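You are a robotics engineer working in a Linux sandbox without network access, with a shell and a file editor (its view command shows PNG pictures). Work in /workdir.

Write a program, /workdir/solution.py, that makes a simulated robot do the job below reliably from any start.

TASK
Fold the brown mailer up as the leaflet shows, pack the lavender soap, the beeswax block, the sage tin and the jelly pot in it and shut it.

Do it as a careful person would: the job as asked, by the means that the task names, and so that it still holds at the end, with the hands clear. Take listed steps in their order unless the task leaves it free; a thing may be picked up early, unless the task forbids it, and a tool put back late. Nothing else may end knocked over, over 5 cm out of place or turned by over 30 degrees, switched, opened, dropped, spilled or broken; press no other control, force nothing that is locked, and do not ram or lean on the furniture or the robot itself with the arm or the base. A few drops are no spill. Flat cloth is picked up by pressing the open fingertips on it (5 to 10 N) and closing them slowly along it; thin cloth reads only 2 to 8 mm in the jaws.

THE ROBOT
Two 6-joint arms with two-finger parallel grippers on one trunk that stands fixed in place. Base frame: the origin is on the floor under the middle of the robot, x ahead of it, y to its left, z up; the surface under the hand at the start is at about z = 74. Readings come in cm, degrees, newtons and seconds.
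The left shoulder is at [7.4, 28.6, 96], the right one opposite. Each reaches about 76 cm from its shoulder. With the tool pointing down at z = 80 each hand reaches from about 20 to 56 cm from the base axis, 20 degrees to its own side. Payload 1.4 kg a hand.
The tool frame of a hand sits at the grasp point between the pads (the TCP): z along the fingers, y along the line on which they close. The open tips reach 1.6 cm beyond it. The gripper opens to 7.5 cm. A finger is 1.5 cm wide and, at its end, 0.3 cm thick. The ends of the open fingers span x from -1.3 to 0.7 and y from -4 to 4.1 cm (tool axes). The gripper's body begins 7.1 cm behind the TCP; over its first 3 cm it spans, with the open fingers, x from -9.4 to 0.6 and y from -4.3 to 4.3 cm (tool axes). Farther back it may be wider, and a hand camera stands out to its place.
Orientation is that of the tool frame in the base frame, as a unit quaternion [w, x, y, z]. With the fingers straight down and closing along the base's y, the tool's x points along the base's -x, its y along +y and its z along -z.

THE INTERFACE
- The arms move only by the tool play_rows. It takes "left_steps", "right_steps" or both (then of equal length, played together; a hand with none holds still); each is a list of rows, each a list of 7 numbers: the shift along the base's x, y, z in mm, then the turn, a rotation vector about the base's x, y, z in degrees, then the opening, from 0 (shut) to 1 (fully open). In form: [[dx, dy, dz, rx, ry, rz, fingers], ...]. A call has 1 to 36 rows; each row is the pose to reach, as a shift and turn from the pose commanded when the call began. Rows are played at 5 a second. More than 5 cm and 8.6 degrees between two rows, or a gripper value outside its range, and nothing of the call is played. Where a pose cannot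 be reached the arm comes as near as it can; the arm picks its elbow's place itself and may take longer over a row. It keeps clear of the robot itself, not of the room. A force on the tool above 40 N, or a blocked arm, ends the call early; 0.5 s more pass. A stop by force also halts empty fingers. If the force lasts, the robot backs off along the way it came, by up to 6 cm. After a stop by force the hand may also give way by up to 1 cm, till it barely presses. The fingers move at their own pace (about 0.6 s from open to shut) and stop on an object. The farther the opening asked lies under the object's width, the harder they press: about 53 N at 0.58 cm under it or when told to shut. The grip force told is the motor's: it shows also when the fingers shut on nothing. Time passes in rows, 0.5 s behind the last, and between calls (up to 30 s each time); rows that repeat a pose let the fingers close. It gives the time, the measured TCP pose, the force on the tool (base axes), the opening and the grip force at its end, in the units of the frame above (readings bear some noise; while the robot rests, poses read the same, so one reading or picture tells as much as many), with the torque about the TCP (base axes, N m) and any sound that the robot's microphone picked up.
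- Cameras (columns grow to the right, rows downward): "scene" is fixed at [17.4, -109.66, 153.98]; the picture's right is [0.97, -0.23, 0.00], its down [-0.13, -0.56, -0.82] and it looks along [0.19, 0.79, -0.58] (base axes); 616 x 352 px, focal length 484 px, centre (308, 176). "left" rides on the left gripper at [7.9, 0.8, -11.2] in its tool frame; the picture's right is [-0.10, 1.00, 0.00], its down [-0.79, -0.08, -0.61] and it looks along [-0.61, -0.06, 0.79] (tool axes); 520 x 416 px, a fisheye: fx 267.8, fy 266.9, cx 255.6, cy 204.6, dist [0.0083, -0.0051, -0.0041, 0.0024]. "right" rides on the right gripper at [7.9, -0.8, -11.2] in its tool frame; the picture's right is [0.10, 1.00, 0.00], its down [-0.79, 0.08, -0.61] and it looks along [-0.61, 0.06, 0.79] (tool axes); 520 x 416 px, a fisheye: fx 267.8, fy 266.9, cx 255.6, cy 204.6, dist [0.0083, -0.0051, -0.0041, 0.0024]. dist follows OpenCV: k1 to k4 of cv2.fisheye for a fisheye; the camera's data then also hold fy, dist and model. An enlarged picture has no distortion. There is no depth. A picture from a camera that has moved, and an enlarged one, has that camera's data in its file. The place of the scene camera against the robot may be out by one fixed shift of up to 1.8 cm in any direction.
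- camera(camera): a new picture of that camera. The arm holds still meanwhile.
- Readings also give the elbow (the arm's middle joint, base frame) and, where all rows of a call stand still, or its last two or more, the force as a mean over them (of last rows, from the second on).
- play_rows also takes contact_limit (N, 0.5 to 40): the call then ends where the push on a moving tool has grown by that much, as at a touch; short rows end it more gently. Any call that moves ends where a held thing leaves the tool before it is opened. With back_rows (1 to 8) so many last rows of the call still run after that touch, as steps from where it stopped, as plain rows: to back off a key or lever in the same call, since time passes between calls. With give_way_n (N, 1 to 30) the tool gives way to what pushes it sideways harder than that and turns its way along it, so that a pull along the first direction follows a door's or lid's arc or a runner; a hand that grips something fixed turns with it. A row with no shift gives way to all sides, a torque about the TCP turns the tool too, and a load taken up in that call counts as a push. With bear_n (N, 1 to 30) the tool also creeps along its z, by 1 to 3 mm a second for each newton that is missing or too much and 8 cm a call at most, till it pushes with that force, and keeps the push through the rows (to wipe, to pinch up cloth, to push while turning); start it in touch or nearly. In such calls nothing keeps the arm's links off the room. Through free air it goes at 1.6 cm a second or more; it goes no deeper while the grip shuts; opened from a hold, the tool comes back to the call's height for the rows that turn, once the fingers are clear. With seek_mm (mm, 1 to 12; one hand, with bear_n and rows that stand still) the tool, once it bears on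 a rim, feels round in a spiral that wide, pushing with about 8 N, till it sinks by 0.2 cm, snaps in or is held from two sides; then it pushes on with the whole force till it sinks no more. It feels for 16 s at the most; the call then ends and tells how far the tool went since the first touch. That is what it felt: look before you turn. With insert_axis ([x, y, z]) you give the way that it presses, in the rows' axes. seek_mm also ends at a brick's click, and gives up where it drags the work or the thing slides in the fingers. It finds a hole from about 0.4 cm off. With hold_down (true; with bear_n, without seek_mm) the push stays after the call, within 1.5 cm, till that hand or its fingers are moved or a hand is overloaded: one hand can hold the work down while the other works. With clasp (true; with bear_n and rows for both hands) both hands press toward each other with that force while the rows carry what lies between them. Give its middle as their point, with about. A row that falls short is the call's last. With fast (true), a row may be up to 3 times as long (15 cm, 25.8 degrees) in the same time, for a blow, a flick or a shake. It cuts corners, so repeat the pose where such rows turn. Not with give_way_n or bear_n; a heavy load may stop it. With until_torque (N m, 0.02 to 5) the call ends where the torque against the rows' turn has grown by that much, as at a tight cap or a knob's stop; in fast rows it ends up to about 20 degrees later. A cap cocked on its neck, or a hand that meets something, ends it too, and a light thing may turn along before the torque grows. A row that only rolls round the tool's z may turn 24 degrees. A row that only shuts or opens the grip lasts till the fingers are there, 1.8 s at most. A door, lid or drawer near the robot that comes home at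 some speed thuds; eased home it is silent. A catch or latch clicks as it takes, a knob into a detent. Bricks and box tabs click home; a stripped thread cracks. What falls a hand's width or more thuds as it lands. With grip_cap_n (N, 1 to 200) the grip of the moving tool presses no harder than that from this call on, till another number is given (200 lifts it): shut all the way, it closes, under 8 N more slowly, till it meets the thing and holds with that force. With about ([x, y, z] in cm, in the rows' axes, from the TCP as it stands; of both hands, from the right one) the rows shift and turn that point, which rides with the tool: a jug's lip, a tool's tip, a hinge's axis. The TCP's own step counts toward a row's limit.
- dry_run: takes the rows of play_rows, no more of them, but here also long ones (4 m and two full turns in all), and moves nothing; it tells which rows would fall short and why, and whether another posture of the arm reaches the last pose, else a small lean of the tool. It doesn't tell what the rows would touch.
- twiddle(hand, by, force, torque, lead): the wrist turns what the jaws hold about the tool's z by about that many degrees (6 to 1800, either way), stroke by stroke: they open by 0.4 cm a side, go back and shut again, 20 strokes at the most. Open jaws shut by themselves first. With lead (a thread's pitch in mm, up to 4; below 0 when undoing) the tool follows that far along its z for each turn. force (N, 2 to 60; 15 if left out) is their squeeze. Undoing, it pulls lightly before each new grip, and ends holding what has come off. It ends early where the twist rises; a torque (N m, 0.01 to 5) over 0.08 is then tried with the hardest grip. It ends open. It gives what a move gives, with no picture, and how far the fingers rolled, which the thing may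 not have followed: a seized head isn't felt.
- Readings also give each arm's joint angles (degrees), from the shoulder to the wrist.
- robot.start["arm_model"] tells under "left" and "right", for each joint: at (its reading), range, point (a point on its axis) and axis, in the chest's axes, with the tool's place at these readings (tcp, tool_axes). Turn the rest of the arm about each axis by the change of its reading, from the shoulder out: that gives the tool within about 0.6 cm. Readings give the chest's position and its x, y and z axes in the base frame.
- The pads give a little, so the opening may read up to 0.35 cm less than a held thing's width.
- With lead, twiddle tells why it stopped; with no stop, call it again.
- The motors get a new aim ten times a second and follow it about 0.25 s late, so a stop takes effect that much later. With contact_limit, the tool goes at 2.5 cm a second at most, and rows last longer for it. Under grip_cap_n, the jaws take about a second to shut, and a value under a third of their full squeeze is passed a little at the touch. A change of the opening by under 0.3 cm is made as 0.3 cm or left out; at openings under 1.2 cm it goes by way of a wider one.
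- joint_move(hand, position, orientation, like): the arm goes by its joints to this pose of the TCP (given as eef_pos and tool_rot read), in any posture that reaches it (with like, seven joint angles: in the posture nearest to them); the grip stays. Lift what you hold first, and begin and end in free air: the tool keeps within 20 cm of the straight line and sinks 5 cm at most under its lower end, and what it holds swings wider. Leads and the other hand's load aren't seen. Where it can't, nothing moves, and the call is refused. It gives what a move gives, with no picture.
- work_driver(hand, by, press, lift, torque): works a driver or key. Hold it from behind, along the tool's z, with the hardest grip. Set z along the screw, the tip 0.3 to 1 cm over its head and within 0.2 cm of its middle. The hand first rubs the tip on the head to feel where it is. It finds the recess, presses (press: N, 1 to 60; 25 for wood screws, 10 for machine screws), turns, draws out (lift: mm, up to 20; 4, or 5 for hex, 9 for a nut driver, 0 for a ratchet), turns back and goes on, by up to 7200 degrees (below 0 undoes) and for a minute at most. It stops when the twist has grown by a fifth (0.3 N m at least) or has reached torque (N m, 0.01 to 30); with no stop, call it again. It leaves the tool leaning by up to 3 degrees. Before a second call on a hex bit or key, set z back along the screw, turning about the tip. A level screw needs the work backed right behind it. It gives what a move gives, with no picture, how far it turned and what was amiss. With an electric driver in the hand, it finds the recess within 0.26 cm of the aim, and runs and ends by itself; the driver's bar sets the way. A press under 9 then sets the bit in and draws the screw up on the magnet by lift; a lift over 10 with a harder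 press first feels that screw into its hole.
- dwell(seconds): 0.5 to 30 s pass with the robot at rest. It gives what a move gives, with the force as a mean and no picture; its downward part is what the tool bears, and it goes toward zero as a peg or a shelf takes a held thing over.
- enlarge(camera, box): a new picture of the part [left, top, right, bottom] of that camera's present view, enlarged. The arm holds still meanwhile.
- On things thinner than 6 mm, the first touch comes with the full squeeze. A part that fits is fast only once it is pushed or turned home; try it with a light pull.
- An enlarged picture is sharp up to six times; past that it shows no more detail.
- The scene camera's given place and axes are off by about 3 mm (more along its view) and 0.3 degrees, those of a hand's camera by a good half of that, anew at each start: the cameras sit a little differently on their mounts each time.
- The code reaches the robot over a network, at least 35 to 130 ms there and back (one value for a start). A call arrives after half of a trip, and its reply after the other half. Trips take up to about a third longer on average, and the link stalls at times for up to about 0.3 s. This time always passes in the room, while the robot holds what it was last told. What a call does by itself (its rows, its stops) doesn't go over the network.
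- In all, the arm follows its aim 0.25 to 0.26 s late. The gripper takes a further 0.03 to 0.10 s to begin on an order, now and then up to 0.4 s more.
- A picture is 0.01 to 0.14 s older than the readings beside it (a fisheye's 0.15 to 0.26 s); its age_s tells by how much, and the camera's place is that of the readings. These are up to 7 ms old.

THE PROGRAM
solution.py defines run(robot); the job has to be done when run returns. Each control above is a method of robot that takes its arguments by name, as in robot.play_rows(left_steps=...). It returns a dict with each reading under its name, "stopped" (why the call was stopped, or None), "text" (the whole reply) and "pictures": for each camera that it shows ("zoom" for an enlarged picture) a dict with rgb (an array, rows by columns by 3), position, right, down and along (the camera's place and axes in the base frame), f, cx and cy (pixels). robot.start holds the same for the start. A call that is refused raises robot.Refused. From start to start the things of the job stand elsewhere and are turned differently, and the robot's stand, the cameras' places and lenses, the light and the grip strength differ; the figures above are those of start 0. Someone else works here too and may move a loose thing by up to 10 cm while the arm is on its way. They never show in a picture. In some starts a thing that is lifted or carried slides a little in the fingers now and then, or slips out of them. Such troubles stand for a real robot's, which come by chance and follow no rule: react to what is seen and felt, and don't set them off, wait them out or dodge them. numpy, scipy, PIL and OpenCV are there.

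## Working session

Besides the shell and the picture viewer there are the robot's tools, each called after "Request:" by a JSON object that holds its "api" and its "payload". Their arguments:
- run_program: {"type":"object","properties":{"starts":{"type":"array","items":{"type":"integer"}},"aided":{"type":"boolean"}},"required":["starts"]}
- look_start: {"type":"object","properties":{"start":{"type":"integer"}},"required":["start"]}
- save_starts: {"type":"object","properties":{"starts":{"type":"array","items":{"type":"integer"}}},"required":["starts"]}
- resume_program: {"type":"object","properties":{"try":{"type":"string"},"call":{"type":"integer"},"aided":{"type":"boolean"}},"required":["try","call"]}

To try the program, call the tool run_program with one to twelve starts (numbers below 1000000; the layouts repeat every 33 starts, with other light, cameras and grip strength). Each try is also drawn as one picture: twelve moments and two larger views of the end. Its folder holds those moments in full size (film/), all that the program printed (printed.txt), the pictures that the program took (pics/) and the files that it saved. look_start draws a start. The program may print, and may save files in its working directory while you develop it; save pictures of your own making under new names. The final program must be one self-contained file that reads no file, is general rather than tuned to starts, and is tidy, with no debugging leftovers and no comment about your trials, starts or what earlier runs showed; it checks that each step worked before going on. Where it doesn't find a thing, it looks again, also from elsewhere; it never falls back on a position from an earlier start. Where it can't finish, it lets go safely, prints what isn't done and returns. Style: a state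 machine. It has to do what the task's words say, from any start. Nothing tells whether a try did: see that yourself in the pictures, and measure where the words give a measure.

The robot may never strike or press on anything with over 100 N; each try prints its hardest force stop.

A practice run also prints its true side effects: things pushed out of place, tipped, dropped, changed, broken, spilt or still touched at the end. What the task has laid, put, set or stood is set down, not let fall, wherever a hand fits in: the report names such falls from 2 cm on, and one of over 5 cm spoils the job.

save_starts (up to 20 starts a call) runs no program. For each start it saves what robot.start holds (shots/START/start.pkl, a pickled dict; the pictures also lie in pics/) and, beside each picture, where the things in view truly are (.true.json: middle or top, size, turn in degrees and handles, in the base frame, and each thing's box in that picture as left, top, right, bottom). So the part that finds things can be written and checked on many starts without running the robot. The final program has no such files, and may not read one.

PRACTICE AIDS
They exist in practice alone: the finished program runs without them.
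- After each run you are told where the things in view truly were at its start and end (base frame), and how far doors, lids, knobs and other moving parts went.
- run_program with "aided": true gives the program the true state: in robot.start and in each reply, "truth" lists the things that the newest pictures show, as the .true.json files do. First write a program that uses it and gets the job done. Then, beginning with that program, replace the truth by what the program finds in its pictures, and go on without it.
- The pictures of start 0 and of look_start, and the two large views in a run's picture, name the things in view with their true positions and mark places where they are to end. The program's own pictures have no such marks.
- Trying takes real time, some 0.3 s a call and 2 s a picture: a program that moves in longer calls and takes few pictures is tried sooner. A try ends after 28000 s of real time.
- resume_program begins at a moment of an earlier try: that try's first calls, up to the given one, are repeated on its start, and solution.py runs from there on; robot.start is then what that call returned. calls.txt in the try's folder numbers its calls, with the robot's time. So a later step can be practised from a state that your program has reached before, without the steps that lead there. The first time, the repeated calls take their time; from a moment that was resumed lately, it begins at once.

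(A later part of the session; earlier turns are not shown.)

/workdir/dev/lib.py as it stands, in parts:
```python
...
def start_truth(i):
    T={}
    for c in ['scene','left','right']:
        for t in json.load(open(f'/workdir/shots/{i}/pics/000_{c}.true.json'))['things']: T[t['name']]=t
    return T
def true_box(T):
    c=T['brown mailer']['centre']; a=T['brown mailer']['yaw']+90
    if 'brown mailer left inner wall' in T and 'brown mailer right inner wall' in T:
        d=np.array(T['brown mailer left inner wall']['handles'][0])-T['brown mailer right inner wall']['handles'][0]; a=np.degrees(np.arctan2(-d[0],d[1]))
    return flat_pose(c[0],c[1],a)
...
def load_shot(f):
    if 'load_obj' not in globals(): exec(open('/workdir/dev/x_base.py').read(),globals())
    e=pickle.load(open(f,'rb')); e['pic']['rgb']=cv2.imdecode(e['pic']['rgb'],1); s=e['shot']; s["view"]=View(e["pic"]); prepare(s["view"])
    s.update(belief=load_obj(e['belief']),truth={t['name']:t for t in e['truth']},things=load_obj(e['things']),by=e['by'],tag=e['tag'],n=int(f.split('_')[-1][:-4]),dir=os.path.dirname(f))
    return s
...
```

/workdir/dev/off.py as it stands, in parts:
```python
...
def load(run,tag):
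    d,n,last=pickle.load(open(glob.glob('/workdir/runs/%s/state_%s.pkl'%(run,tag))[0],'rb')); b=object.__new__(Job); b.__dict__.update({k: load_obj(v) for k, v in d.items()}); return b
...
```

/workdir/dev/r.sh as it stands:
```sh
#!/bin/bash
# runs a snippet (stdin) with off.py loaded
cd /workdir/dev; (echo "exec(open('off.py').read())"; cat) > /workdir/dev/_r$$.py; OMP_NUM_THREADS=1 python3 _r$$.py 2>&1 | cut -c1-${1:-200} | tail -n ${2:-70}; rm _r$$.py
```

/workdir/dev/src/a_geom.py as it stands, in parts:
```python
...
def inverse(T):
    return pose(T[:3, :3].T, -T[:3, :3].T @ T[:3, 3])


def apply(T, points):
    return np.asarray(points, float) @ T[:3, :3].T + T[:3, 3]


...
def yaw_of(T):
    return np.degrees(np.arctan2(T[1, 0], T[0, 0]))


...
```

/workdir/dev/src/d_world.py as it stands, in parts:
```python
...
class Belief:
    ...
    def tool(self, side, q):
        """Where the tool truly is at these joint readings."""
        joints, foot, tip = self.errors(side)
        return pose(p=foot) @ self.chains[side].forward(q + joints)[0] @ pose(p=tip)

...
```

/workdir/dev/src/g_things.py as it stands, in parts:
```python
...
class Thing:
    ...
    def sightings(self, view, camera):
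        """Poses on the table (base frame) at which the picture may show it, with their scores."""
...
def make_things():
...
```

```bash
cd /workdir/dev && cp -r src old/src_097 && cat src/h_look.py src/k_pack.py
```

```text
# ---------------------------------------------------------------- moving about and looking

SURVEY = (42, 2), (34, 30), (56, 28)
WIDER_SURVEY = (24, 46), (46, 48), (62, 12), (30, 14)


class Lookout(Planner):
    """Moves the hands in the mailer's frame, and keeps track of the mailer and the goods."""

    def __init__(self, robot):
        super().__init__(robot)
        self.things = make_things()
        self.busy = set()
        self.lenses = {side: View(robot.start['pictures'][side]) for side in SIDES}
        self.mounts = {side: inverse(self.arms[side].read_pose) @ self.lenses[side].read_pose for side in SIDES}
        self.far_end = 58.0
        self.mind()

    def here(self, side):
        return inverse(self.belief.box) @ self.tool(side)

    def meant(self, side):
        return inverse(self.belief.box) @ self.aimed(side)

    def tip(self, side):
        return apply(self.here(side), TIP * Z)

    def go(self, paths, **options):
        return self.move({side: [way.carried(self.belief.box) for way in ways(path)] for side, path in paths.items()}, **options)

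    def grip(self, side, width, **options):
        """Opens or shuts the fingers and waits till they stand still."""
        for _ in range(4):
            before = self.arms[side].width
            self.go({side: Way(self.meant(side), width)}, hold=3, **options)
            if abs(self.arms[side].width - width) < 0.35 or abs(self.arms[side].width - before) < 0.05:
                return

    def bring(self, side, way, load=None):
        """Takes a hand to a pose through free air; the other hand makes room if it is idle."""
        way, other = way.carried(self.belief.box), OTHER[side]
        centres, radii = arm_balls(self.belief, side, self.posture(side, way.T), OPEN)
        if room_between(centres, radii, self.balls(other))[0] < 5:
            self.retire(other)
        path = self.route(side, way, load)
        if path is None and other not in self.busy:
            self.retire(other)
            path = self.route(side, way, load)
        if path is None or not self.follow(side, path, self.arms[side].grip if way.grip is None else way.grip):
            raise Trouble(f'the {side} hand did not get to {np.round(way.T[:3, 3], 1)}')

    def retire(self, side):
        s = SIGN[side]
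        way = Way(hand((31, 32 * s, TABLE + 22), leaning(-50 * s, 28), heading(150 * s)))
        if side not in self.busy and gap(way.T, self.aimed(side))[0] > 1.5:
            path = self.route(side, way)
            if path is None or not self.follow(side, path, 0):
                raise Trouble(f'the {side} hand cannot get out of the way')

    def reach_for(self, side, T):
        """Moves a hand straight towards a pose, as far as the arm reaches."""
        start = self.meant(side)
        for s in np.linspace(1, 0.1, 10):
            with contextlib.suppress(Trouble):
                return self.go({side: blend(start, T, s)}, speed=1.5)

    def mind(self, but=None, only=None):
        """Has the hands keep off the goods, and off whatever stands behind the place where the blank lay."""
        goods = [thing.points() for thing in (self.things if only is None else only) if thing.pose is not None and thing is not but]
        behind = np.array([(self.far_end + 2 + 0.6 * z, y, TABLE + z) for y in range(-34, 35, 2) for z in range(0, 30, 2)])
        for thing in self.things:
            if thing.pose is not None:
                behind = behind[np.linalg.norm(behind - thing.pose[:3, 3], axis=1) > 8]
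        self.cloud = np.vstack([behind] + goods)

    def sight(self, shot):
        return shot['view'], self.belief.tool(shot['side'], shot['q']) @ shot['mount']

    def overlook(self, side, point, distance, slant=0):
        """A picture from above a point (base frame), or from so many degrees off the vertical."""
        poses = viewing(np.array(point, float), distance)
        moved = np.abs(self.belief.postures(side, poses)[0] - self.arms[side].q).max(axis=1)
        off = np.degrees(np.arccos(-(ATTITUDES @ SIGHT)[:, 2])) - slant
        course = self.plan_rigid(side, [Station(inverse(self.belief.box) @ poses, dislike=(off / 36) ** 2 + moved / 300)])
        if course.cost < AWKWARD:
            self.bring(side, course.ways[0])
        return self.shoot(side)

    def doubt(self):
        """Allows that the mailer has slid a little, and that the folds last worked on did not come out as expected."""
        self.belief.nudged(1.2, 4)
        self.belief.loosen([name for name, doubt in self.belief.doubts.items() if doubt > 6.5], 35)
        self.belief.loosen([name for name, angle in self.belief.angles.items() if abs(angle) > 5], 6)

    def glance(self, side):
        """Looks at the mailer from where a hand is; gives the picture, or None if that does not show it about where it was."""
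        shot = self.shoot(side)
        share = self.digest(shot)
        if share is None or share >= FOUND:
            return shot
        self.doubt()
        return shot if (self.digest(shot, SURE) or 0) >= SURE else None

    def watch(self, side):
        shot = self.glance(side)
        if not shot:
            raise Trouble('the mailer is not where it was')
        return shot

    def arrive(self, side, way):
        """Takes a hand to a pose and looks at the mailer from there, or from above if it shows badly from there."""
        self.bring(side, way)
        self.settle([side])
        if not self.glance(side):
            if (self.digest(self.overlook(side, self.belief.box[:3, 3], 32, 25), SURE) or 0) < SURE:
                raise Trouble('the mailer is not where it was')
            self.bring(side, way)
            self.settle([side])

    def locate_mailer(self, shots, shift, degrees):
        """Searches these pictures for the mailer; tells whether it was found."""
        before = self.belief.copy()
        if shift:
            self.belief.box = search_mailer([self.sight(shot) for shot in shots], self.belief.angles, self.belief.box, shift, degrees)
        self.belief.forget_place(2.0, 4.0)
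        if max(self.digest(shot) or 0 for shot in shots) > SURE:
            return True
        self.belief = before
        return False

    def locate_goods(self, shots):
        """Takes each missing thing to lie where these pictures agree best that it does."""
        for thing in reversed(self.things):
            if thing.pose is None:
                taken = np.array([other.pose[:3, 3] for other in self.things if other.pose is not None] + [0 * Z])
                found = [(place, score) for shot in shots for place, score in thing.sightings(*self.sight(shot))
                         if cdist([place[:3, 3]], taken).min() > 3.2]
                if found:
                    places, scores = map(np.array, zip(*found))
                    votes = (cdist(places[:, :2, 3], places[:, :2, 3]) < 4.5) * scores ** 2
                    near = votes[votes.sum(axis=1).argmax()]
                    if near.sum() > thing.least ** 2:
                        thing.pose = flat_pose(*(near @ places[:, :2, 3] / near.sum()), yaw_of(places[near.argmax()]))

    def clearness(self, side, T, name, angle):
        """How much a hand's camera would tell of a fold."""
        view, camera, angles = self.lenses[side], T @ self.mounts[side], {**self.belief.angles, name: angle}
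        edges = visible_edges(view, camera, angles)
        edges = subset(edges, edges['pixel'][:, 1] < 160 + 1.4 * np.abs(edges['pixel'][:, 0] - view.centre[0]))
        balls = self.balls(OTHER[side])
        centres = apply(inverse(self.belief.box @ camera), balls[:, :3])
        along = np.clip(edges['point'] @ centres.T / dots(edges['point'], edges['point'])[:, None], 0, 1)
        edges = subset(edges, (np.linalg.norm(along[..., None] * edges['point'][:, None] - centres, axis=2) > balls[:, 3] + 0.5).all(axis=1))
        slopes = np.minimum(np.abs(edge_slopes(view, camera, angles, edges)[1][:, NAMES.index(name)]), 1)
        return slopes ** 2 @ np.where(edges['outline'], 1, 0.4) * min(edges['outline'].sum() / 80, 1)

    def vantage(self, side, name, used):
        """A pose from which a fold shows well, unlike those that were used."""
        angle = self.belief.angles[name]
        middle = apply(panel_poses(self.belief.angles)[name], PANEL_POINTS[name].mean(axis=0))
        station = Station(viewing(middle, 25))
        cost = self.awkwardness(side, station, self.balls(OTHER[side]))
        cost += np.abs(self.belief.postures(side, self.belief.box @ station.poses)[0] - self.arms[side].q).max(axis=1) / 200
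        cost += 3 * (tree_of(self.mailer()).query(apply(self.belief.box, station.poses[:, :3, 3]))[0] < 5)
        for T in used:
            cost += 3 * (ATTITUDES @ SIGHT @ (T[:3, :3] @ SIGHT) > 0.9)
        order = np.argsort(cost)[:max(1, (cost < 1.3).sum())]
        picks = order[np.unique(np.round(3.5 * ATTITUDES[order] @ SIGHT), axis=0, return_index=True)[1]]
        return station.poses[min(picks, key=lambda i: cost[i] - sum(np.log(0.3 + self.clearness(side, station.poses[i], name, a))
                                                                    for a in (angle, angle - 20)))]

    def inspect(self, side, name):
        """Measures a fold, from new places till a picture agrees with what was expected or with another picture."""
        guesses, used, misses = [(self.belief.angles[name], np.clip(1.5 * self.belief.doubts[name], 6, 15))], [], 0
        for _ in range(4):
            used.append(self.vantage(side, name, used))
            self.bring(side, Way(used[-1], 0))
            self.belief.expect(name, guesses[0][0], 35)
            misses += not self.glance(side)
            if misses > 1:
                raise Trouble('the mailer is not where it was')
            angle = self.belief.angles[name]
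            if self.belief.doubts[name] < 6:
                if any(abs(angle - guess) < within for guess, within in guesses):
                    return angle
                guesses.append((angle, 6))
        self.belief.expect(name, guesses[-1][0], 8)
        return guesses[-1][0]


# ---------------------------------------------------------------- carrying the goods

SLOTS = {'jelly pot': (3.6, -4.7), 'sage tin': (-2.3, -5.2), 'lavender soap': (-0.4, 5.2), 'beeswax block': (0.1, 0)}


def slot_of(thing):
    return flat_pose(*SLOTS[thing.name], 0, CARD)


def in_tray(places):
    return places[0][2, 3] > CARD / 2


class Packer(Folder):
    """Takes the goods up and sets them down."""

    def __init__(self, robot):
        super().__init__(robot)
        self.carried = self.held = None

    def plan_setting(self, side, thing, held, places, width, heights):
        """How a hand is to stand at a thing that lies at one of these places, and above it."""
        settings, dislike = thing.settings()
        poses = (np.array(places)[:, None] @ settings @ held).reshape(-1, 4, 4)
        return self.plan_rigid(side, [Station(poses, width, dislike=np.tile(dislike, len(places)))]
                               + [Station(shifted(poses, z * Z), width) for z in heights])

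    def plan_take(self, side, thing, lean):
        return self.plan_setting(side, thing, thing.held(lean), [inverse(self.belief.box) @ thing.pose], min(thing.size[1] + 2.6, OPEN), (4,))

    def plan_put(self, side, thing, held, places):
        return self.plan_setting(side, thing, held, places, thing.size[1] + 0.7, (3.5, 7.2) if in_tray(places) else (2.3,))

    def plan_carry(self, thing, places):
        """The hand and the lean of its fingers with which a thing gets to one of these places best."""
        best, weight = (AWKWARD, None, None), 1.7 if in_tray(places) else 1.0
        for side in sorted(SIDES, key=lambda side: -SIGN[side] * thing.pose[1, 3]):
            for lean in (35, 25, 40, 30, 45, 15, 0) if in_tray(places) else (25, 35, 15, 45, 0, -12, -24):
                take = self.plan_take(side, thing, lean).cost * weight if best[0] > 0.7 else AWKWARD
                if take < best[0]:
                    put = self.plan_put(side, thing, thing.held(lean), places).cost / weight
                    best = min(best, (max(take, put) + 0.3 * min(take, put), side, lean), key=lambda plan: plan[0])
        return best[1:]

    def spot(self, side, thing, shift, degrees, clearly=1.0):
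        """Fits a thing to a picture from close by; gives the motion from where it was thought to be."""
        before = thing.pose
        found, score = thing.fit(*self.sight(self.shoot(side)), before, shift, 0.5, degrees)
        if score < clearly * thing.least:
            thing.pose = None
            raise Trouble(f'the {thing.name} is not where it was')
        thing.pose = pose(turn(Z, wrap(yaw_of(found) - yaw_of(before), 180)) @ before[:3, :3], found[:3, 3])
        return thing.pose @ inverse(before)

    def take_up(self, thing, places):
        self.let_go()
        self.mind(but=thing)
        side, lean = self.plan_carry(thing, places)
        if side is None:
            raise NoRoom(f'no hand can carry the {thing.name}')
        self.retire(OTHER[side])
        for shift, degrees in ((1.6, 60), (0.8, 15), (0.8, 15)):
            self.mind(but=thing)
            course = self.plan_take(side, thing, lean)
            self.mind()
            if course.cost >= AWKWARD:
                raise Trouble(f'the {side} hand finds no room at the {thing.name}')
            self.bring(side, course.ways[1])
            self.settle([side])
            planned = self.belief.box @ course.ways[0].T
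            down = self.spot(side, thing, shift, degrees) @ planned
            if np.less(gap(planned, down), (1.0, 8)).all():
                break
        self.move({side: [shifted(down, 3.5 * Z), down]}, speed=1.2)
        self.settle([side], 0.2, 2)
        self.busy.add(side)
        self.grip(side, 0, grip_cap_n=25)
        self.carrier, self.carried = side, thing
        self.held = thing.held(np.degrees(np.arctan2(-down[2, 0], -down[2, 2])))
        self.check_grip()
        self.move({side: shifted(down, 2.3 * Z)}, speed=1.0)
        self.check_grip()
        self.mind(but=thing)
        self.fit_held(self.shoot(side))

    def check_grip(self):
        thing = self.carried
        if abs(self.arms[self.carrier].width + 0.2 - thing.size[1]) > 0.55:
            self.carrier = self.carried = thing.pose = None
            raise Trouble(f'the {thing.name} is not in the fingers')

    def fit_held(self, shot):
        found, score = self.carried.fit(shot['view'], shot['mount'], inverse(self.held), 0.4, 0.3, 2)
        if score > self.carried.least:
            found[1, 3] = 0
            self.held = inverse(found)

    def set_down(self, places):
        side, thing = self.carrier, self.carried
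        self.mind(but=thing)
        course = self.plan_put(side, thing, self.held, places)
        if course.cost >= 2 * AWKWARD:
            raise NoRoom(f'the {side} hand finds no room to set the {thing.name} down')
        setting, rise = course.ways[0].T @ inverse(self.held), course.ways[-1].T[2, 3] - course.ways[0].T[2, 3]
        self.bring(side, Way(course.ways[-1].T), load=thing.load(self.held))
        self.settle([side])
        self.check_grip()
        self.fit_held(self.watch(side) if rise > 5 else self.shoot(side))
        down = setting @ self.held
        for height in (4.2, 2.0) if rise > 5 else (1.2,):
            self.go({side: shifted(down, height * Z)}, speed=1.0)
            self.settle([side], tries=2)
        for aside in (0, 0.6, -0.6, 1.2, -1.2, 0):
            self.go({side: shifted(down, (0, aside, -0.35))}, speed=0.5)
            if self.here(side)[2, 3] < down[2, 3] + 0.9:
                break
        self.check_grip()
        self.grip(side, course.ways[0].grip if rise > 5 else thing.size[1] + 2)
        place = self.tool(side) @ inverse(self.held)
        thing.pose = flat_pose(*place[:2, 3], yaw_of(place), TABLE + places[0][2, 3])
        self.carrier = self.carried = None
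        clear = shifted(down, 2.5 * (Z - down[2, 1] * down[:3, 1]))
        self.go({side: [clear, shifted(clear, (max(rise, 4) - 2.5) * Z)]}, speed=1.0, grip_cap_n=200)
        self.busy.discard(side)
        if not in_tray(places):
            self.spot(side, thing, 0.8, 15, 0.5)
        self.mind()
```

```bash
cd /workdir/dev && cat mock.py; ./r.sh <<'E'
for i in range(33):
    try:
        T=start_truth(i); B=true_box(T)
        print(i,'%.0f %.0f %.0f'%(*B[:2,3],yaw_of(B)),end=' | ')
    except Exception as e: print(i,'?',end=' | ')
print()
T=start_truth(25)
for k,t in T.items():
    if 'mailer ' not in k: print(k,t['centre'],t['yaw'])
E
ls /workdir/shots/25 /workdir/shots/25/pics
```

```text
# runs the job on a perfect, blind robot: mock.py [layouts...]
from off import *
import sys,multiprocessing as mp,traceback
class Quiet:
    Refused=KeyError; n=0; last={'text':'','stopped':None}
    def dwell(s,**k): pass
class Mock(Job):
    def play(s,plans,**o):
        for side,plan in plans.items():
            a=s.arms[side]; a.aim,a.lead,a.push,a.grip=plan[-1]; a.q=a.aim.copy(); a.width=a.grip
            if a.grip<.9 and side in s.locked and abs(abs(s.tip(side)[1])-9.5)<.5 and s.tip(side)[2]<6: a.width=.9
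        s.robot.n+=1
        return True
    def anchor(s,side): pass
    def shoot(s,side): return {'side':side}
    def digest(s,shot,least=0):
        for n,d in s.belief.doubts.items(): s.belief.reset(FOLDS.start+NAMES.index(n),min(d,1))
        return .8
    def felt(s,*a): pass
    def spot(s,*a): return np.eye(4)
    def check_grip(s): pass
    def fit_held(s,shot): pass
    def sight(s,shot): return None,np.eye(4)
    def roll(s,side): Job.roll(s,side); s.clicks+=2
    def gauge(s,side,name):
        if name in WALLS and s.belief.angles[name]>80: s.belief.expect(name,87,1)
        Job.gauge(s,side,name)
    def hold(s,c,*a,**k): s.log.append('h%.1f'%c.cost); Job.hold(s,c,*a,**k)
    def approach(s,c): s.log.append('%s%.1f'%(c.side[0],c.cost)); Job.approach(s,c)
for _n in ('check_packed','check_place'): setattr(Mock,_n,lambda s,*a:True)
Mock.parking_places=lambda s,g,count=5:[inverse(s.belief.box)@flat_pose(x,42*np.sign(g.pose[1,3]-s.belief.box[1,3]),0) for x in ((36,) if g.round else (47,))]
def mocked(b):
    b.__class__=Mock; b.robot=Quiet(); b.log=[]; b.working=[]; b.pinches=getattr(b,"pinches",False); b.overview=[]; b.attempts=Counter(b.attempts); return b
def play_out(b,state,stop=None):
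    out=[]
    for _ in range(70):
        if state in ('done',stop): break
        t=time.process_time(); b.log=[]
        try: new=getattr(b,state)()
        except Exception as e:
            out.append('%s %s !! %r %s'%(state,' '.join(b.log),e,'<'.join('%s:%d'%(x.name,x.lineno) for x in traceback.extract_tb(e.__traceback__)[:0:-1]))); break
        if b.log: out.append('%s %s (%ds)'%(state[:5],' '.join(b.log),time.process_time()-t))
        state=new
    return ' | '.join(out)
def one(a):
    run,tag=a.split(':'); b=mocked(load(run,tag)); return a+' '+play_out(b,b.state)
if __name__=='__main__':
    for r in mp.Pool(2).imap(one,sys.argv[1:]): print(r)
0 40 -10 18 | 1 43 7 -6 | 2 44 -8 9 | 3 34 5 -28 | 4 36 3 -29 | 5 44 -1 -28 | 6 40 -5 -3 | 7 37 -0 5 | 8 45 -6 -22 | 9 39 8 6 | 10 35 4 -28 | 11 44 6 35 | 12 28 -1 26 | 13 36 -9 -17 | 14 44 2 9 | 15 3
brown mailer [35.8, 16.1, 74.1] 155.0
lavender soap [25.7, -20.8, 75.2] -154.0
beeswax block [48.9, 40.5, 75.0] -29.0
sage tin [27.0, 44.1, 75.2] 19.0
jelly pot [34.2, -26.7, 75.9] 68.0
/workdir/shots/25:
pics
start.pkl

/workdir/shots/25/pics:
000_left.json
000_left.png
000_left.true.json
000_right.json
000_right.png
000_right.true.json
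000_scene.json
000_scene.png
000_scene.true.json
```

```bash
cd /workdir/dev && sed -i "s/b.log=\[\]; b.working=\[\];/b.log=[]; b.working=[]; b.reply=Counter();/" mock.py && ./r.sh <<'E'
for i in range(33):
    try:
        T=start_truth(i); B=true_box(T)
        print(i,'%.0f %.0f %.0f'%(*B[:2,3],yaw_of(B)),end=' | ' if i%11<10 else '\n')
    except Exception as e: print(i,'?',end=' | ')
E
ls /workdir/shots | wc -l; ls -d /workdir/runs/*start25
```

```text
0 40 -10 18 | 1 43 7 -6 | 2 44 -8 9 | 3 34 5 -28 | 4 36 3 -29 | 5 44 -1 -28 | 6 40 -5 -3 | 7 37 -0 5 | 8 45 -6 -22 | 9 39 8 6 | 10 35 4 -28
11 44 6 35 | 12 28 -1 26 | 13 36 -9 -17 | 14 44 2 9 | 15 34 0 1 | 16 46 -11 32 | 17 43 -4 -2 | 18 38 -2 -35 | 19 41 -0 12 | 20 38 -4 10 | 21 46 -15 -27
22 40 4 -15 | 23 35 -15 -22 | 24 32 -7 -16 | 25 36 16 -115 | 26 43 4 -28 | 27 32 1 -11 | 28 32 1 -16 | 29 28 7 11 | 30 34 5 -9 | 31 39 7 -19 | 32 42 -8 14
33
/workdir/runs/073_start25
```

View /workdir/shots/25/pics/000_scene.png

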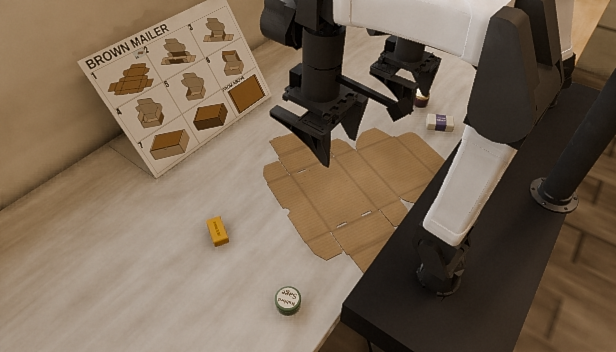

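```bash
cd /workdir/dev && cat src/g_things.py; grep -l "not in the fingers" /workdir/runs/09*/say.txt; grep -h "not in the fingers\|not found" /workdir/runs/09*/say.txt | cut -c1-220
```

```text
# ---------------------------------------------------------------- the goods

WORK_AREA = 10, 78, 62


def plum(brown, green):
    return ramp(0.25 * brown - green, 0.08, 0.15) * ramp(-green, -0.02, 0.04) * ramp(brown, 0.02, 0.12)


def sage(brown, green):
    return ramp(green - 0.3 * brown, 0.02, 0.12) * ramp(-brown, -0.7, -0.5)


def lavender(brown, green):
    return ramp(-green - 0.4 * brown, 0.06, 0.2)


def honey(brown, green):
    return ramp(brown, 0.45, 0.8) * ramp(green - 0.24 * brown, -0.035, 0.015)


def prism_edges(corners, low, high, step=0.6):
    """Samples (point, way along, normals of the two faces, way out) on the edges of an upright prism."""
    rows = []
    normals = [np.cross(unit(b - a), Z) for a, b in zip(corners, np.roll(corners, -1, axis=0))]
    for a, b, n, before in zip(corners, np.roll(corners, -1, axis=0), normals, np.roll(normals, 1, axis=0)):
        for p, q, m in ((a + low * Z, b + low * Z, -Z), (a + high * Z, b + high * Z, Z), (a + low * Z, a + high * Z, before)):
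            count = max(1, round(np.linalg.norm(q - p) / step))
            rows += [(p + (k + 0.5) / count * (q - p), (q - p) / count, n, m, n + m) for k in range(count)]
    return np.array(rows)


def painted(edges, face, out):
    """The same samples as the border of a colour on one of their faces."""
    return np.stack([edges[:, 0], edges[:, 1], edges[:, face], 0 * edges[:, 0], edges[:, out]], axis=1)


def circle(diameter):
    return np.array([heading(a) for a in range(0, 360, 15)]) * diameter / 2


def oblong(length, width):
    return np.array([(1, 1, 0), (-1, 1, 0), (-1, -1, 0), (1, -1, 0)]) * (length / 2, width / 2, 0)


class Thing:
    """One of the goods. Its frame lies in the middle of its underside, x along its length."""

    def __init__(self, name, size, least, tint, tinted, plain=np.zeros((0, 5, 3))):
        """least: the score below which a picture does not show it; tinted: the edges at which its colour ends; plain: the other edges of its outline."""
        self.name, self.size, self.round, self.tint = name, np.array(size), size[0] == size[1], tint
        self.edges, self.tinted = np.vstack([tinted, plain]), np.arange(len(tinted) + len(plain)) < len(tinted)
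        rim = prism_edges(circle(size[0]) if self.round else oblong(*size[:2]), 0, 0)[:, 0]
        self.shell = np.unique(np.vstack([rim + z * Z for z in np.linspace(0.3, size[2], 5)] + [rim * k + size[2] * Z for k in (0.3, 0.65)]), axis=0)
        self.least, self.pose = least, None

    def likeness(self, view, poses, reach):
        """For each of its poses (camera's frame), how well the picture bears out its colour's border and its outline."""
        points, along, first, second, out = np.einsum('kij,mnj->nkmi', poses[:, :3, :3], self.edges, optimize=True)
        points = points + poses[:, None, :3, 3]
        across = np.cross(along, points)
        length = np.linalg.norm(across, axis=2) + 1e-9
        weights = length * (((first * points).sum(axis=2) < 0) != ((second * points).sum(axis=2) < 0))
        across *= (np.sign((across * out).sum(axis=2)) * reach / view.f[0] * np.linalg.norm(points, axis=2) / length)[..., None]
        soft = cv2.GaussianBlur(view.colours, (0, 0), 0.8)
        image = cv2.GaussianBlur(np.dstack([view.colours, self.tint(soft[..., 1], soft[..., 2])]), (0, 0), reach / 2.5)
        step = sample(image, view.project(points - across)) - sample(image, view.project(points + across))
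        values = np.where(self.tinted, step[..., 3], ramp(np.abs(step[..., :3]) @ (0.7, 1, 2), 0.05, 0.4))
        shares = [(values * weights)[:, k].sum(axis=1) / (weights[:, k].sum(axis=1) + 1e-9) for k in (self.tinted, ~self.tinted) if k.any()]
        return np.mean(shares, axis=0)

    def fit(self, view, camera, guess, shift, rise, degrees):
        """Its pose near a guess (both in the camera pose's frame of reference), and how well it fits."""
        random, best = np.random.default_rng(0), np.zeros((1, 4))
        spread = np.array([shift, shift, rise, 0 if self.round else degrees])
        pixels = view.f[0] / np.linalg.norm(guess[:3, 3] - camera[:3, 3])
        for count, scale, reach in ((400, 1.0, 0.45), (200, 0.3, 0.25), (120, 0.1, 0.12), (80, 0.04, 0.12)):
            draws = np.vstack([best, best[random.integers(len(best), size=count)] + scale * random.normal(size=(count, 4))])
            poses = np.tile(np.eye(4), (len(draws), 1, 1))
            poses[:, :3, :3], poses[:, :3, 3] = turns(Z, draws[:, 3] * spread[3]).as_matrix(), draws[:, :3] * spread[:3]
            scores = self.likeness(view, inverse(camera) @ guess @ poses, max(reach * pixels, 1.8))
            order = np.argsort(0.01 * draws[:, 2] ** 2 - scores)
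            best = draws[order[:8]]
        return guess @ poses[order[0]], scores[order[0]]

    def sightings(self, view, camera):
        """Poses on the table (base frame) at which the picture may show it, with their scores."""
        soft = cv2.GaussianBlur(view.colours, (0, 0), 1.2)
        glow = cv2.GaussianBlur(self.tint(soft[..., 1], soft[..., 2]) * ramp(soft[..., 0], -1.9, -1.5), (0, 0), 5)
        rows, columns = np.nonzero((glow == cv2.dilate(glow, np.ones((25, 25), np.uint8))) & (glow > 0.04))
        found = []
        for k in np.argsort(-glow[rows, columns]):
            ray = camera[:3, :3] @ view.rays([columns[k], rows[k]])
            place = camera[:3, 3] + ray * (TABLE + self.size[2] / 2 - camera[2, 3]) / min(ray[2], -1e-3)
            if WORK_AREA[0] < place[0] < WORK_AREA[1] and abs(place[1]) < WORK_AREA[2] and ray[2] < -0.45 and len(found) < 4:
                ring = view.project(apply(inverse(camera), place + np.vstack([circle(self.size[0] + d) for d in (3, 6)])))
                ground = ramp(sample(view.bare + view.card, ring[None]).mean(), 0.4, 0.75)
                if ground > 0:
                    place, score = self.fit(view, camera, flat_pose(*place[:2], 0), 1.3, 0.8, 90)
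                    found.append((place, score * ground))
        return found

    def points(self):
        return apply(self.pose, self.shell)

    def held(self, lean):
        """The tool's pose (own frame) as it holds the thing by its sides, the fingers leaning like this."""
        along = leaning(0, lean)
        tip = self.size[2] / 2 * Z + 0.7 * along
        tip[2] = max(tip[2], 0.5 + 0.6 * abs(along[0]))
        return hand(tip, along, -X)

    def load(self, held):
        """Balls (tool frame) that fill it as it is held."""
        radius = self.size[2] / 2 + 0.3
        reach = np.maximum(self.size[:2] / 2 - 0.7 * radius, 0)
        centres = [(x * reach[0], y * reach[1], self.size[2] / 2) for x in (-1, 0, 1) for y in (-1, 1)]
        return np.c_[apply(inverse(held), centres), np.full(6, radius)]

    def settings(self):
        """The ways in which it can be taken up or set down, turned and a little tilted, and how bad each is."""
        yaws = range(0, 360, 15 if self.round else 180)
        tilts = [(X, 0)] + [(X, a * s) for a in (6, 12, 17, 24, 30) for s in (1, -1)] + [(Y, 8), (Y, -8)]
        poses = [pose(turn(Z, yaw) @ turn(axis, tilt), abs(np.radians(tilt)) * (self.size[1::-1] @ axis[:2]) / 2 * Z)
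                 for yaw in yaws for axis, tilt in tilts]
        return np.array(poses), np.array([(tilt / 20) ** 2 for _ in yaws for _, tilt in tilts])


def make_things():
    jar, lid = prism_edges(circle(3.95), 0.1, 3.0), prism_edges(circle(4.2), 3.0, 3.85)
    band, bar = prism_edges(oblong(2.95, 4.3), 0.1, 2.38), prism_edges(oblong(6.8, 4.2), 0.1, 2.3)
    ends = band[:, 2:4, 0] != 0
    return [Thing('jelly pot', (4.3, 4.3, 3.9), 0.45, plum, painted(jar[jar[:, 3, 2] != 0], 2, 3), np.vstack([jar[jar[:, 3, 2] < 1], lid[lid[:, 3, 2] > -1]])),
            Thing('sage tin', (4.9, 4.9, 2.4), 0.25, sage, prism_edges(circle(4.75), 0.08, 2.38)),
            Thing('lavender soap', (7.0, 4.4, 2.4), 0.25, lavender,
                  np.vstack([band[~ends.any(axis=1)], painted(band[ends[:, 0]], 3, 2), painted(band[ends[:, 1]], 2, 3)]), bar[np.abs(bar[:, 0, 0]) > 1.5]),
            Thing('beeswax block', (6.4, 3.2, 2.0), 0.32, honey, prism_edges(oblong(6.28, 3.08), 0.06, 1.94))]
/workdir/runs/090_start23/say.txt
/workdir/runs/091_start47/say.txt
/workdir/runs/092_start60/say.txt
#55 recover !! #55 Tro the beeswax block is not in the fingers @ check_grip | 
#838 recover !! #849 Tro not found: the mailer @  | lid 36(b60) tuck 68(b85)
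#849 recover !! #860 Tro not found: the mailer @  | lid 36(b60) tuck 68(b85)
#707 recover !! #707 Tro the beeswax block is not in the fingers @ check_grip | 
#746 recover !! #746 Tro the beeswax block is not in the fingers @ check_grip | 
#725 pack !! #753 Tro not found: sage tin @ find_goods | tL 83(b90) iL 96(b90)
#763 pack !! #791 Tro not found: sage tin @ find_goods | tL 83(b90) iL 96(b90)
#601 pack !! #616 Tro the jelly pot is not in the fingers @ check_grip<take_up<towards_slot | 
```

```bash
cd /workdir/dev && grep -l "not found: sage" /workdir/runs/09*/say.txt; d=$(grep -l "not found: sage" /workdir/runs/09*/say.txt); grep -E "^#[0-9]+ (pack|recover)" $d | cut -c1-220; grep -n "def load_shot" -A14 lib.py; ls $(dirname $d) | grep -E "shot_7[2-6]" | tr '\n' ' '
```

```text
/workdir/runs/091_start49/say.txt
#590 recover | tL 83(b90) iL 96(b90)
#648 pack !! #649 Tro the left hand cannot get out of the way @ retire<take_up<towards_slot | lid -2 tL 83(b90) iL 96(b90)
#649 recover | tL 83(b90) iL 96(b90)
#659 pack | tL 83(b90) iL 96(b90) POT in[2.6 -5.9 2.2]
#687 pack !! #715 Tro the sage tin is not where it was @ spot<set_down<towards_slot | tL 83(b90) iL 96(b90)
#715 recover | tL 83(b90) iL 96(b90)
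#725 pack !! #753 Tro not found: sage tin @ find_goods | tL 83(b90) iL 96(b90)
#753 recover | tL 83(b90) iL 96(b90)
#763 pack !! #791 Tro not found: sage tin @ find_goods | tL 83(b90) iL 96(b90)
#791 recover | tL 83(b90) iL 96(b90)
#801 pack | tL 83(b90) iL 96(b90) TIN in[-2.5 -4.7 1.5] SOAP in[-1.2 4.4 1.5]
#837 pack | tL 83(b90) iL 96(b90) BLOCK in[-0.5 0.5 1.3]
#947 recover | lid 38 tuck 69(b65) tL 83(b90) iL 96(b90)
45:def load_shots(d):
46-    if 'load_obj' not in globals(): exec(open('/workdir/dev/x_base.py').read(),globals())
47-    out=[]
48-    for f in sorted(glob.glob(d+'/shot_*.pkl'),key=lambda f:int(f.split('_')[-1][:-4])):
49-        out.append(load_shot(f))
50-    return out
51:def load_shot(f):
52-    if 'load_obj' not in globals(): exec(open('/workdir/dev/x_base.py').read(),globals())
53-    e=pickle.load(open(f,'rb')); e['pic']['rgb']=cv2.imdecode(e['pic']['rgb'],1); s=e['shot']; s["view"]=View(e["pic"]); prepare(s["view"])
54-    s.update(belief=load_obj(e['belief']),truth={t['name']:t for t in e['truth']},things=load_obj(e['things']),by=e['by'],tag=e['tag'],n=int(f.split('_')[-1][:-4]),dir=os.path.dirname(f))
55-    return s
56-def rundirs(k): return sorted(glob.glob('/workdir/runs/%03d_*'%k),key=lambda d:int(d.split('start')[-1]))
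shot_72.pkl shot_723.pkl shot_725.pkl shot_727.pkl shot_729.pkl shot_731.pkl shot_733.pkl shot_735.pkl shot_737.pkl shot_739.pkl shot_741.pkl shot_743.pkl shot_745.pkl shot_747.pkl shot_749.pkl shot_751.pkl shot_753.pkl shot_761.pkl shot_763.pkl shot_765.pkl shot_767.pkl shot_769.pkl 
```

```bash
cd /workdir/dev && ./r.sh <<'E'
ims=[]
for n in (723,725,727,729,731,733):
    s=load_shot('/workdir/runs/091_start49/shot_%d.pkl'%n); cam=s['belief'].tool(s['side'],s['q'])@s['mount']
    print(n,s['by'],cam[:3,3],[(g.name[:5],[(apply(inverse(s['belief'].box),p[:3,3]).round(1).tolist(),round(x,2)) for p,x in g.sightings(s['view'],cam) if x>.12]) for g in make_things()[:2]])
    e=pickle.load(open('/workdir/runs/091_start49/shot_%d.pkl'%n,'rb')); ims.append(cv2.imdecode(e['pic']['rgb'],1))
im=np.vstack([np.hstack(ims[:3]),np.hstack(ims[3:])]); cv2.imwrite('m.png',cv2.resize(im[...,::-1],None,fx=.75,fy=.75))
E
```

```text
723 ['overlook', 'recover', 'w', 'work', 'run', '<module>', '_run_code'] [ 30.5  15.  104.6] [('jelly', []), ('sage ', [])]
725 ['overlook', 'recover', 'w', 'work', 'run', '<module>', '_run_code'] [ 30.2 -16.4 104.9] [('jelly', []), ('sage ', [([-2.4, -4.3, 0.8], np.float64(0.14)), ([-2.4, -4.3, 0.9], np.float64(0.18))])]
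727 ['overlook', 'look_round', 'find_goods', 'pack', 'w', 'work', 'run'] [ 36.2   5.8 108.8] [('jelly', [([3.3, -6.2, -0.3], np.float64(0.16))]), ('sage ', [])]
729 ['overlook', 'look_round', 'find_goods', 'pack', 'w', 'work', 'run'] [ 36.2  -5.6 109.2] [('jelly', []), ('sage ', [([-2.4, -4.7, 1.0], np.float64(0.17))])]
731 ['overlook', 'look_round', 'find_goods', 'pack', 'w', 'work', 'run'] [ 32.1  31.4 109.8] [('jelly', []), ('sage ', [])]
733 ['overlook', 'look_round', 'find_goods', 'pack', 'w', 'work', 'run'] [ 32.3 -31.3 109.9] [('jelly', []), ('sage ', [])]
```

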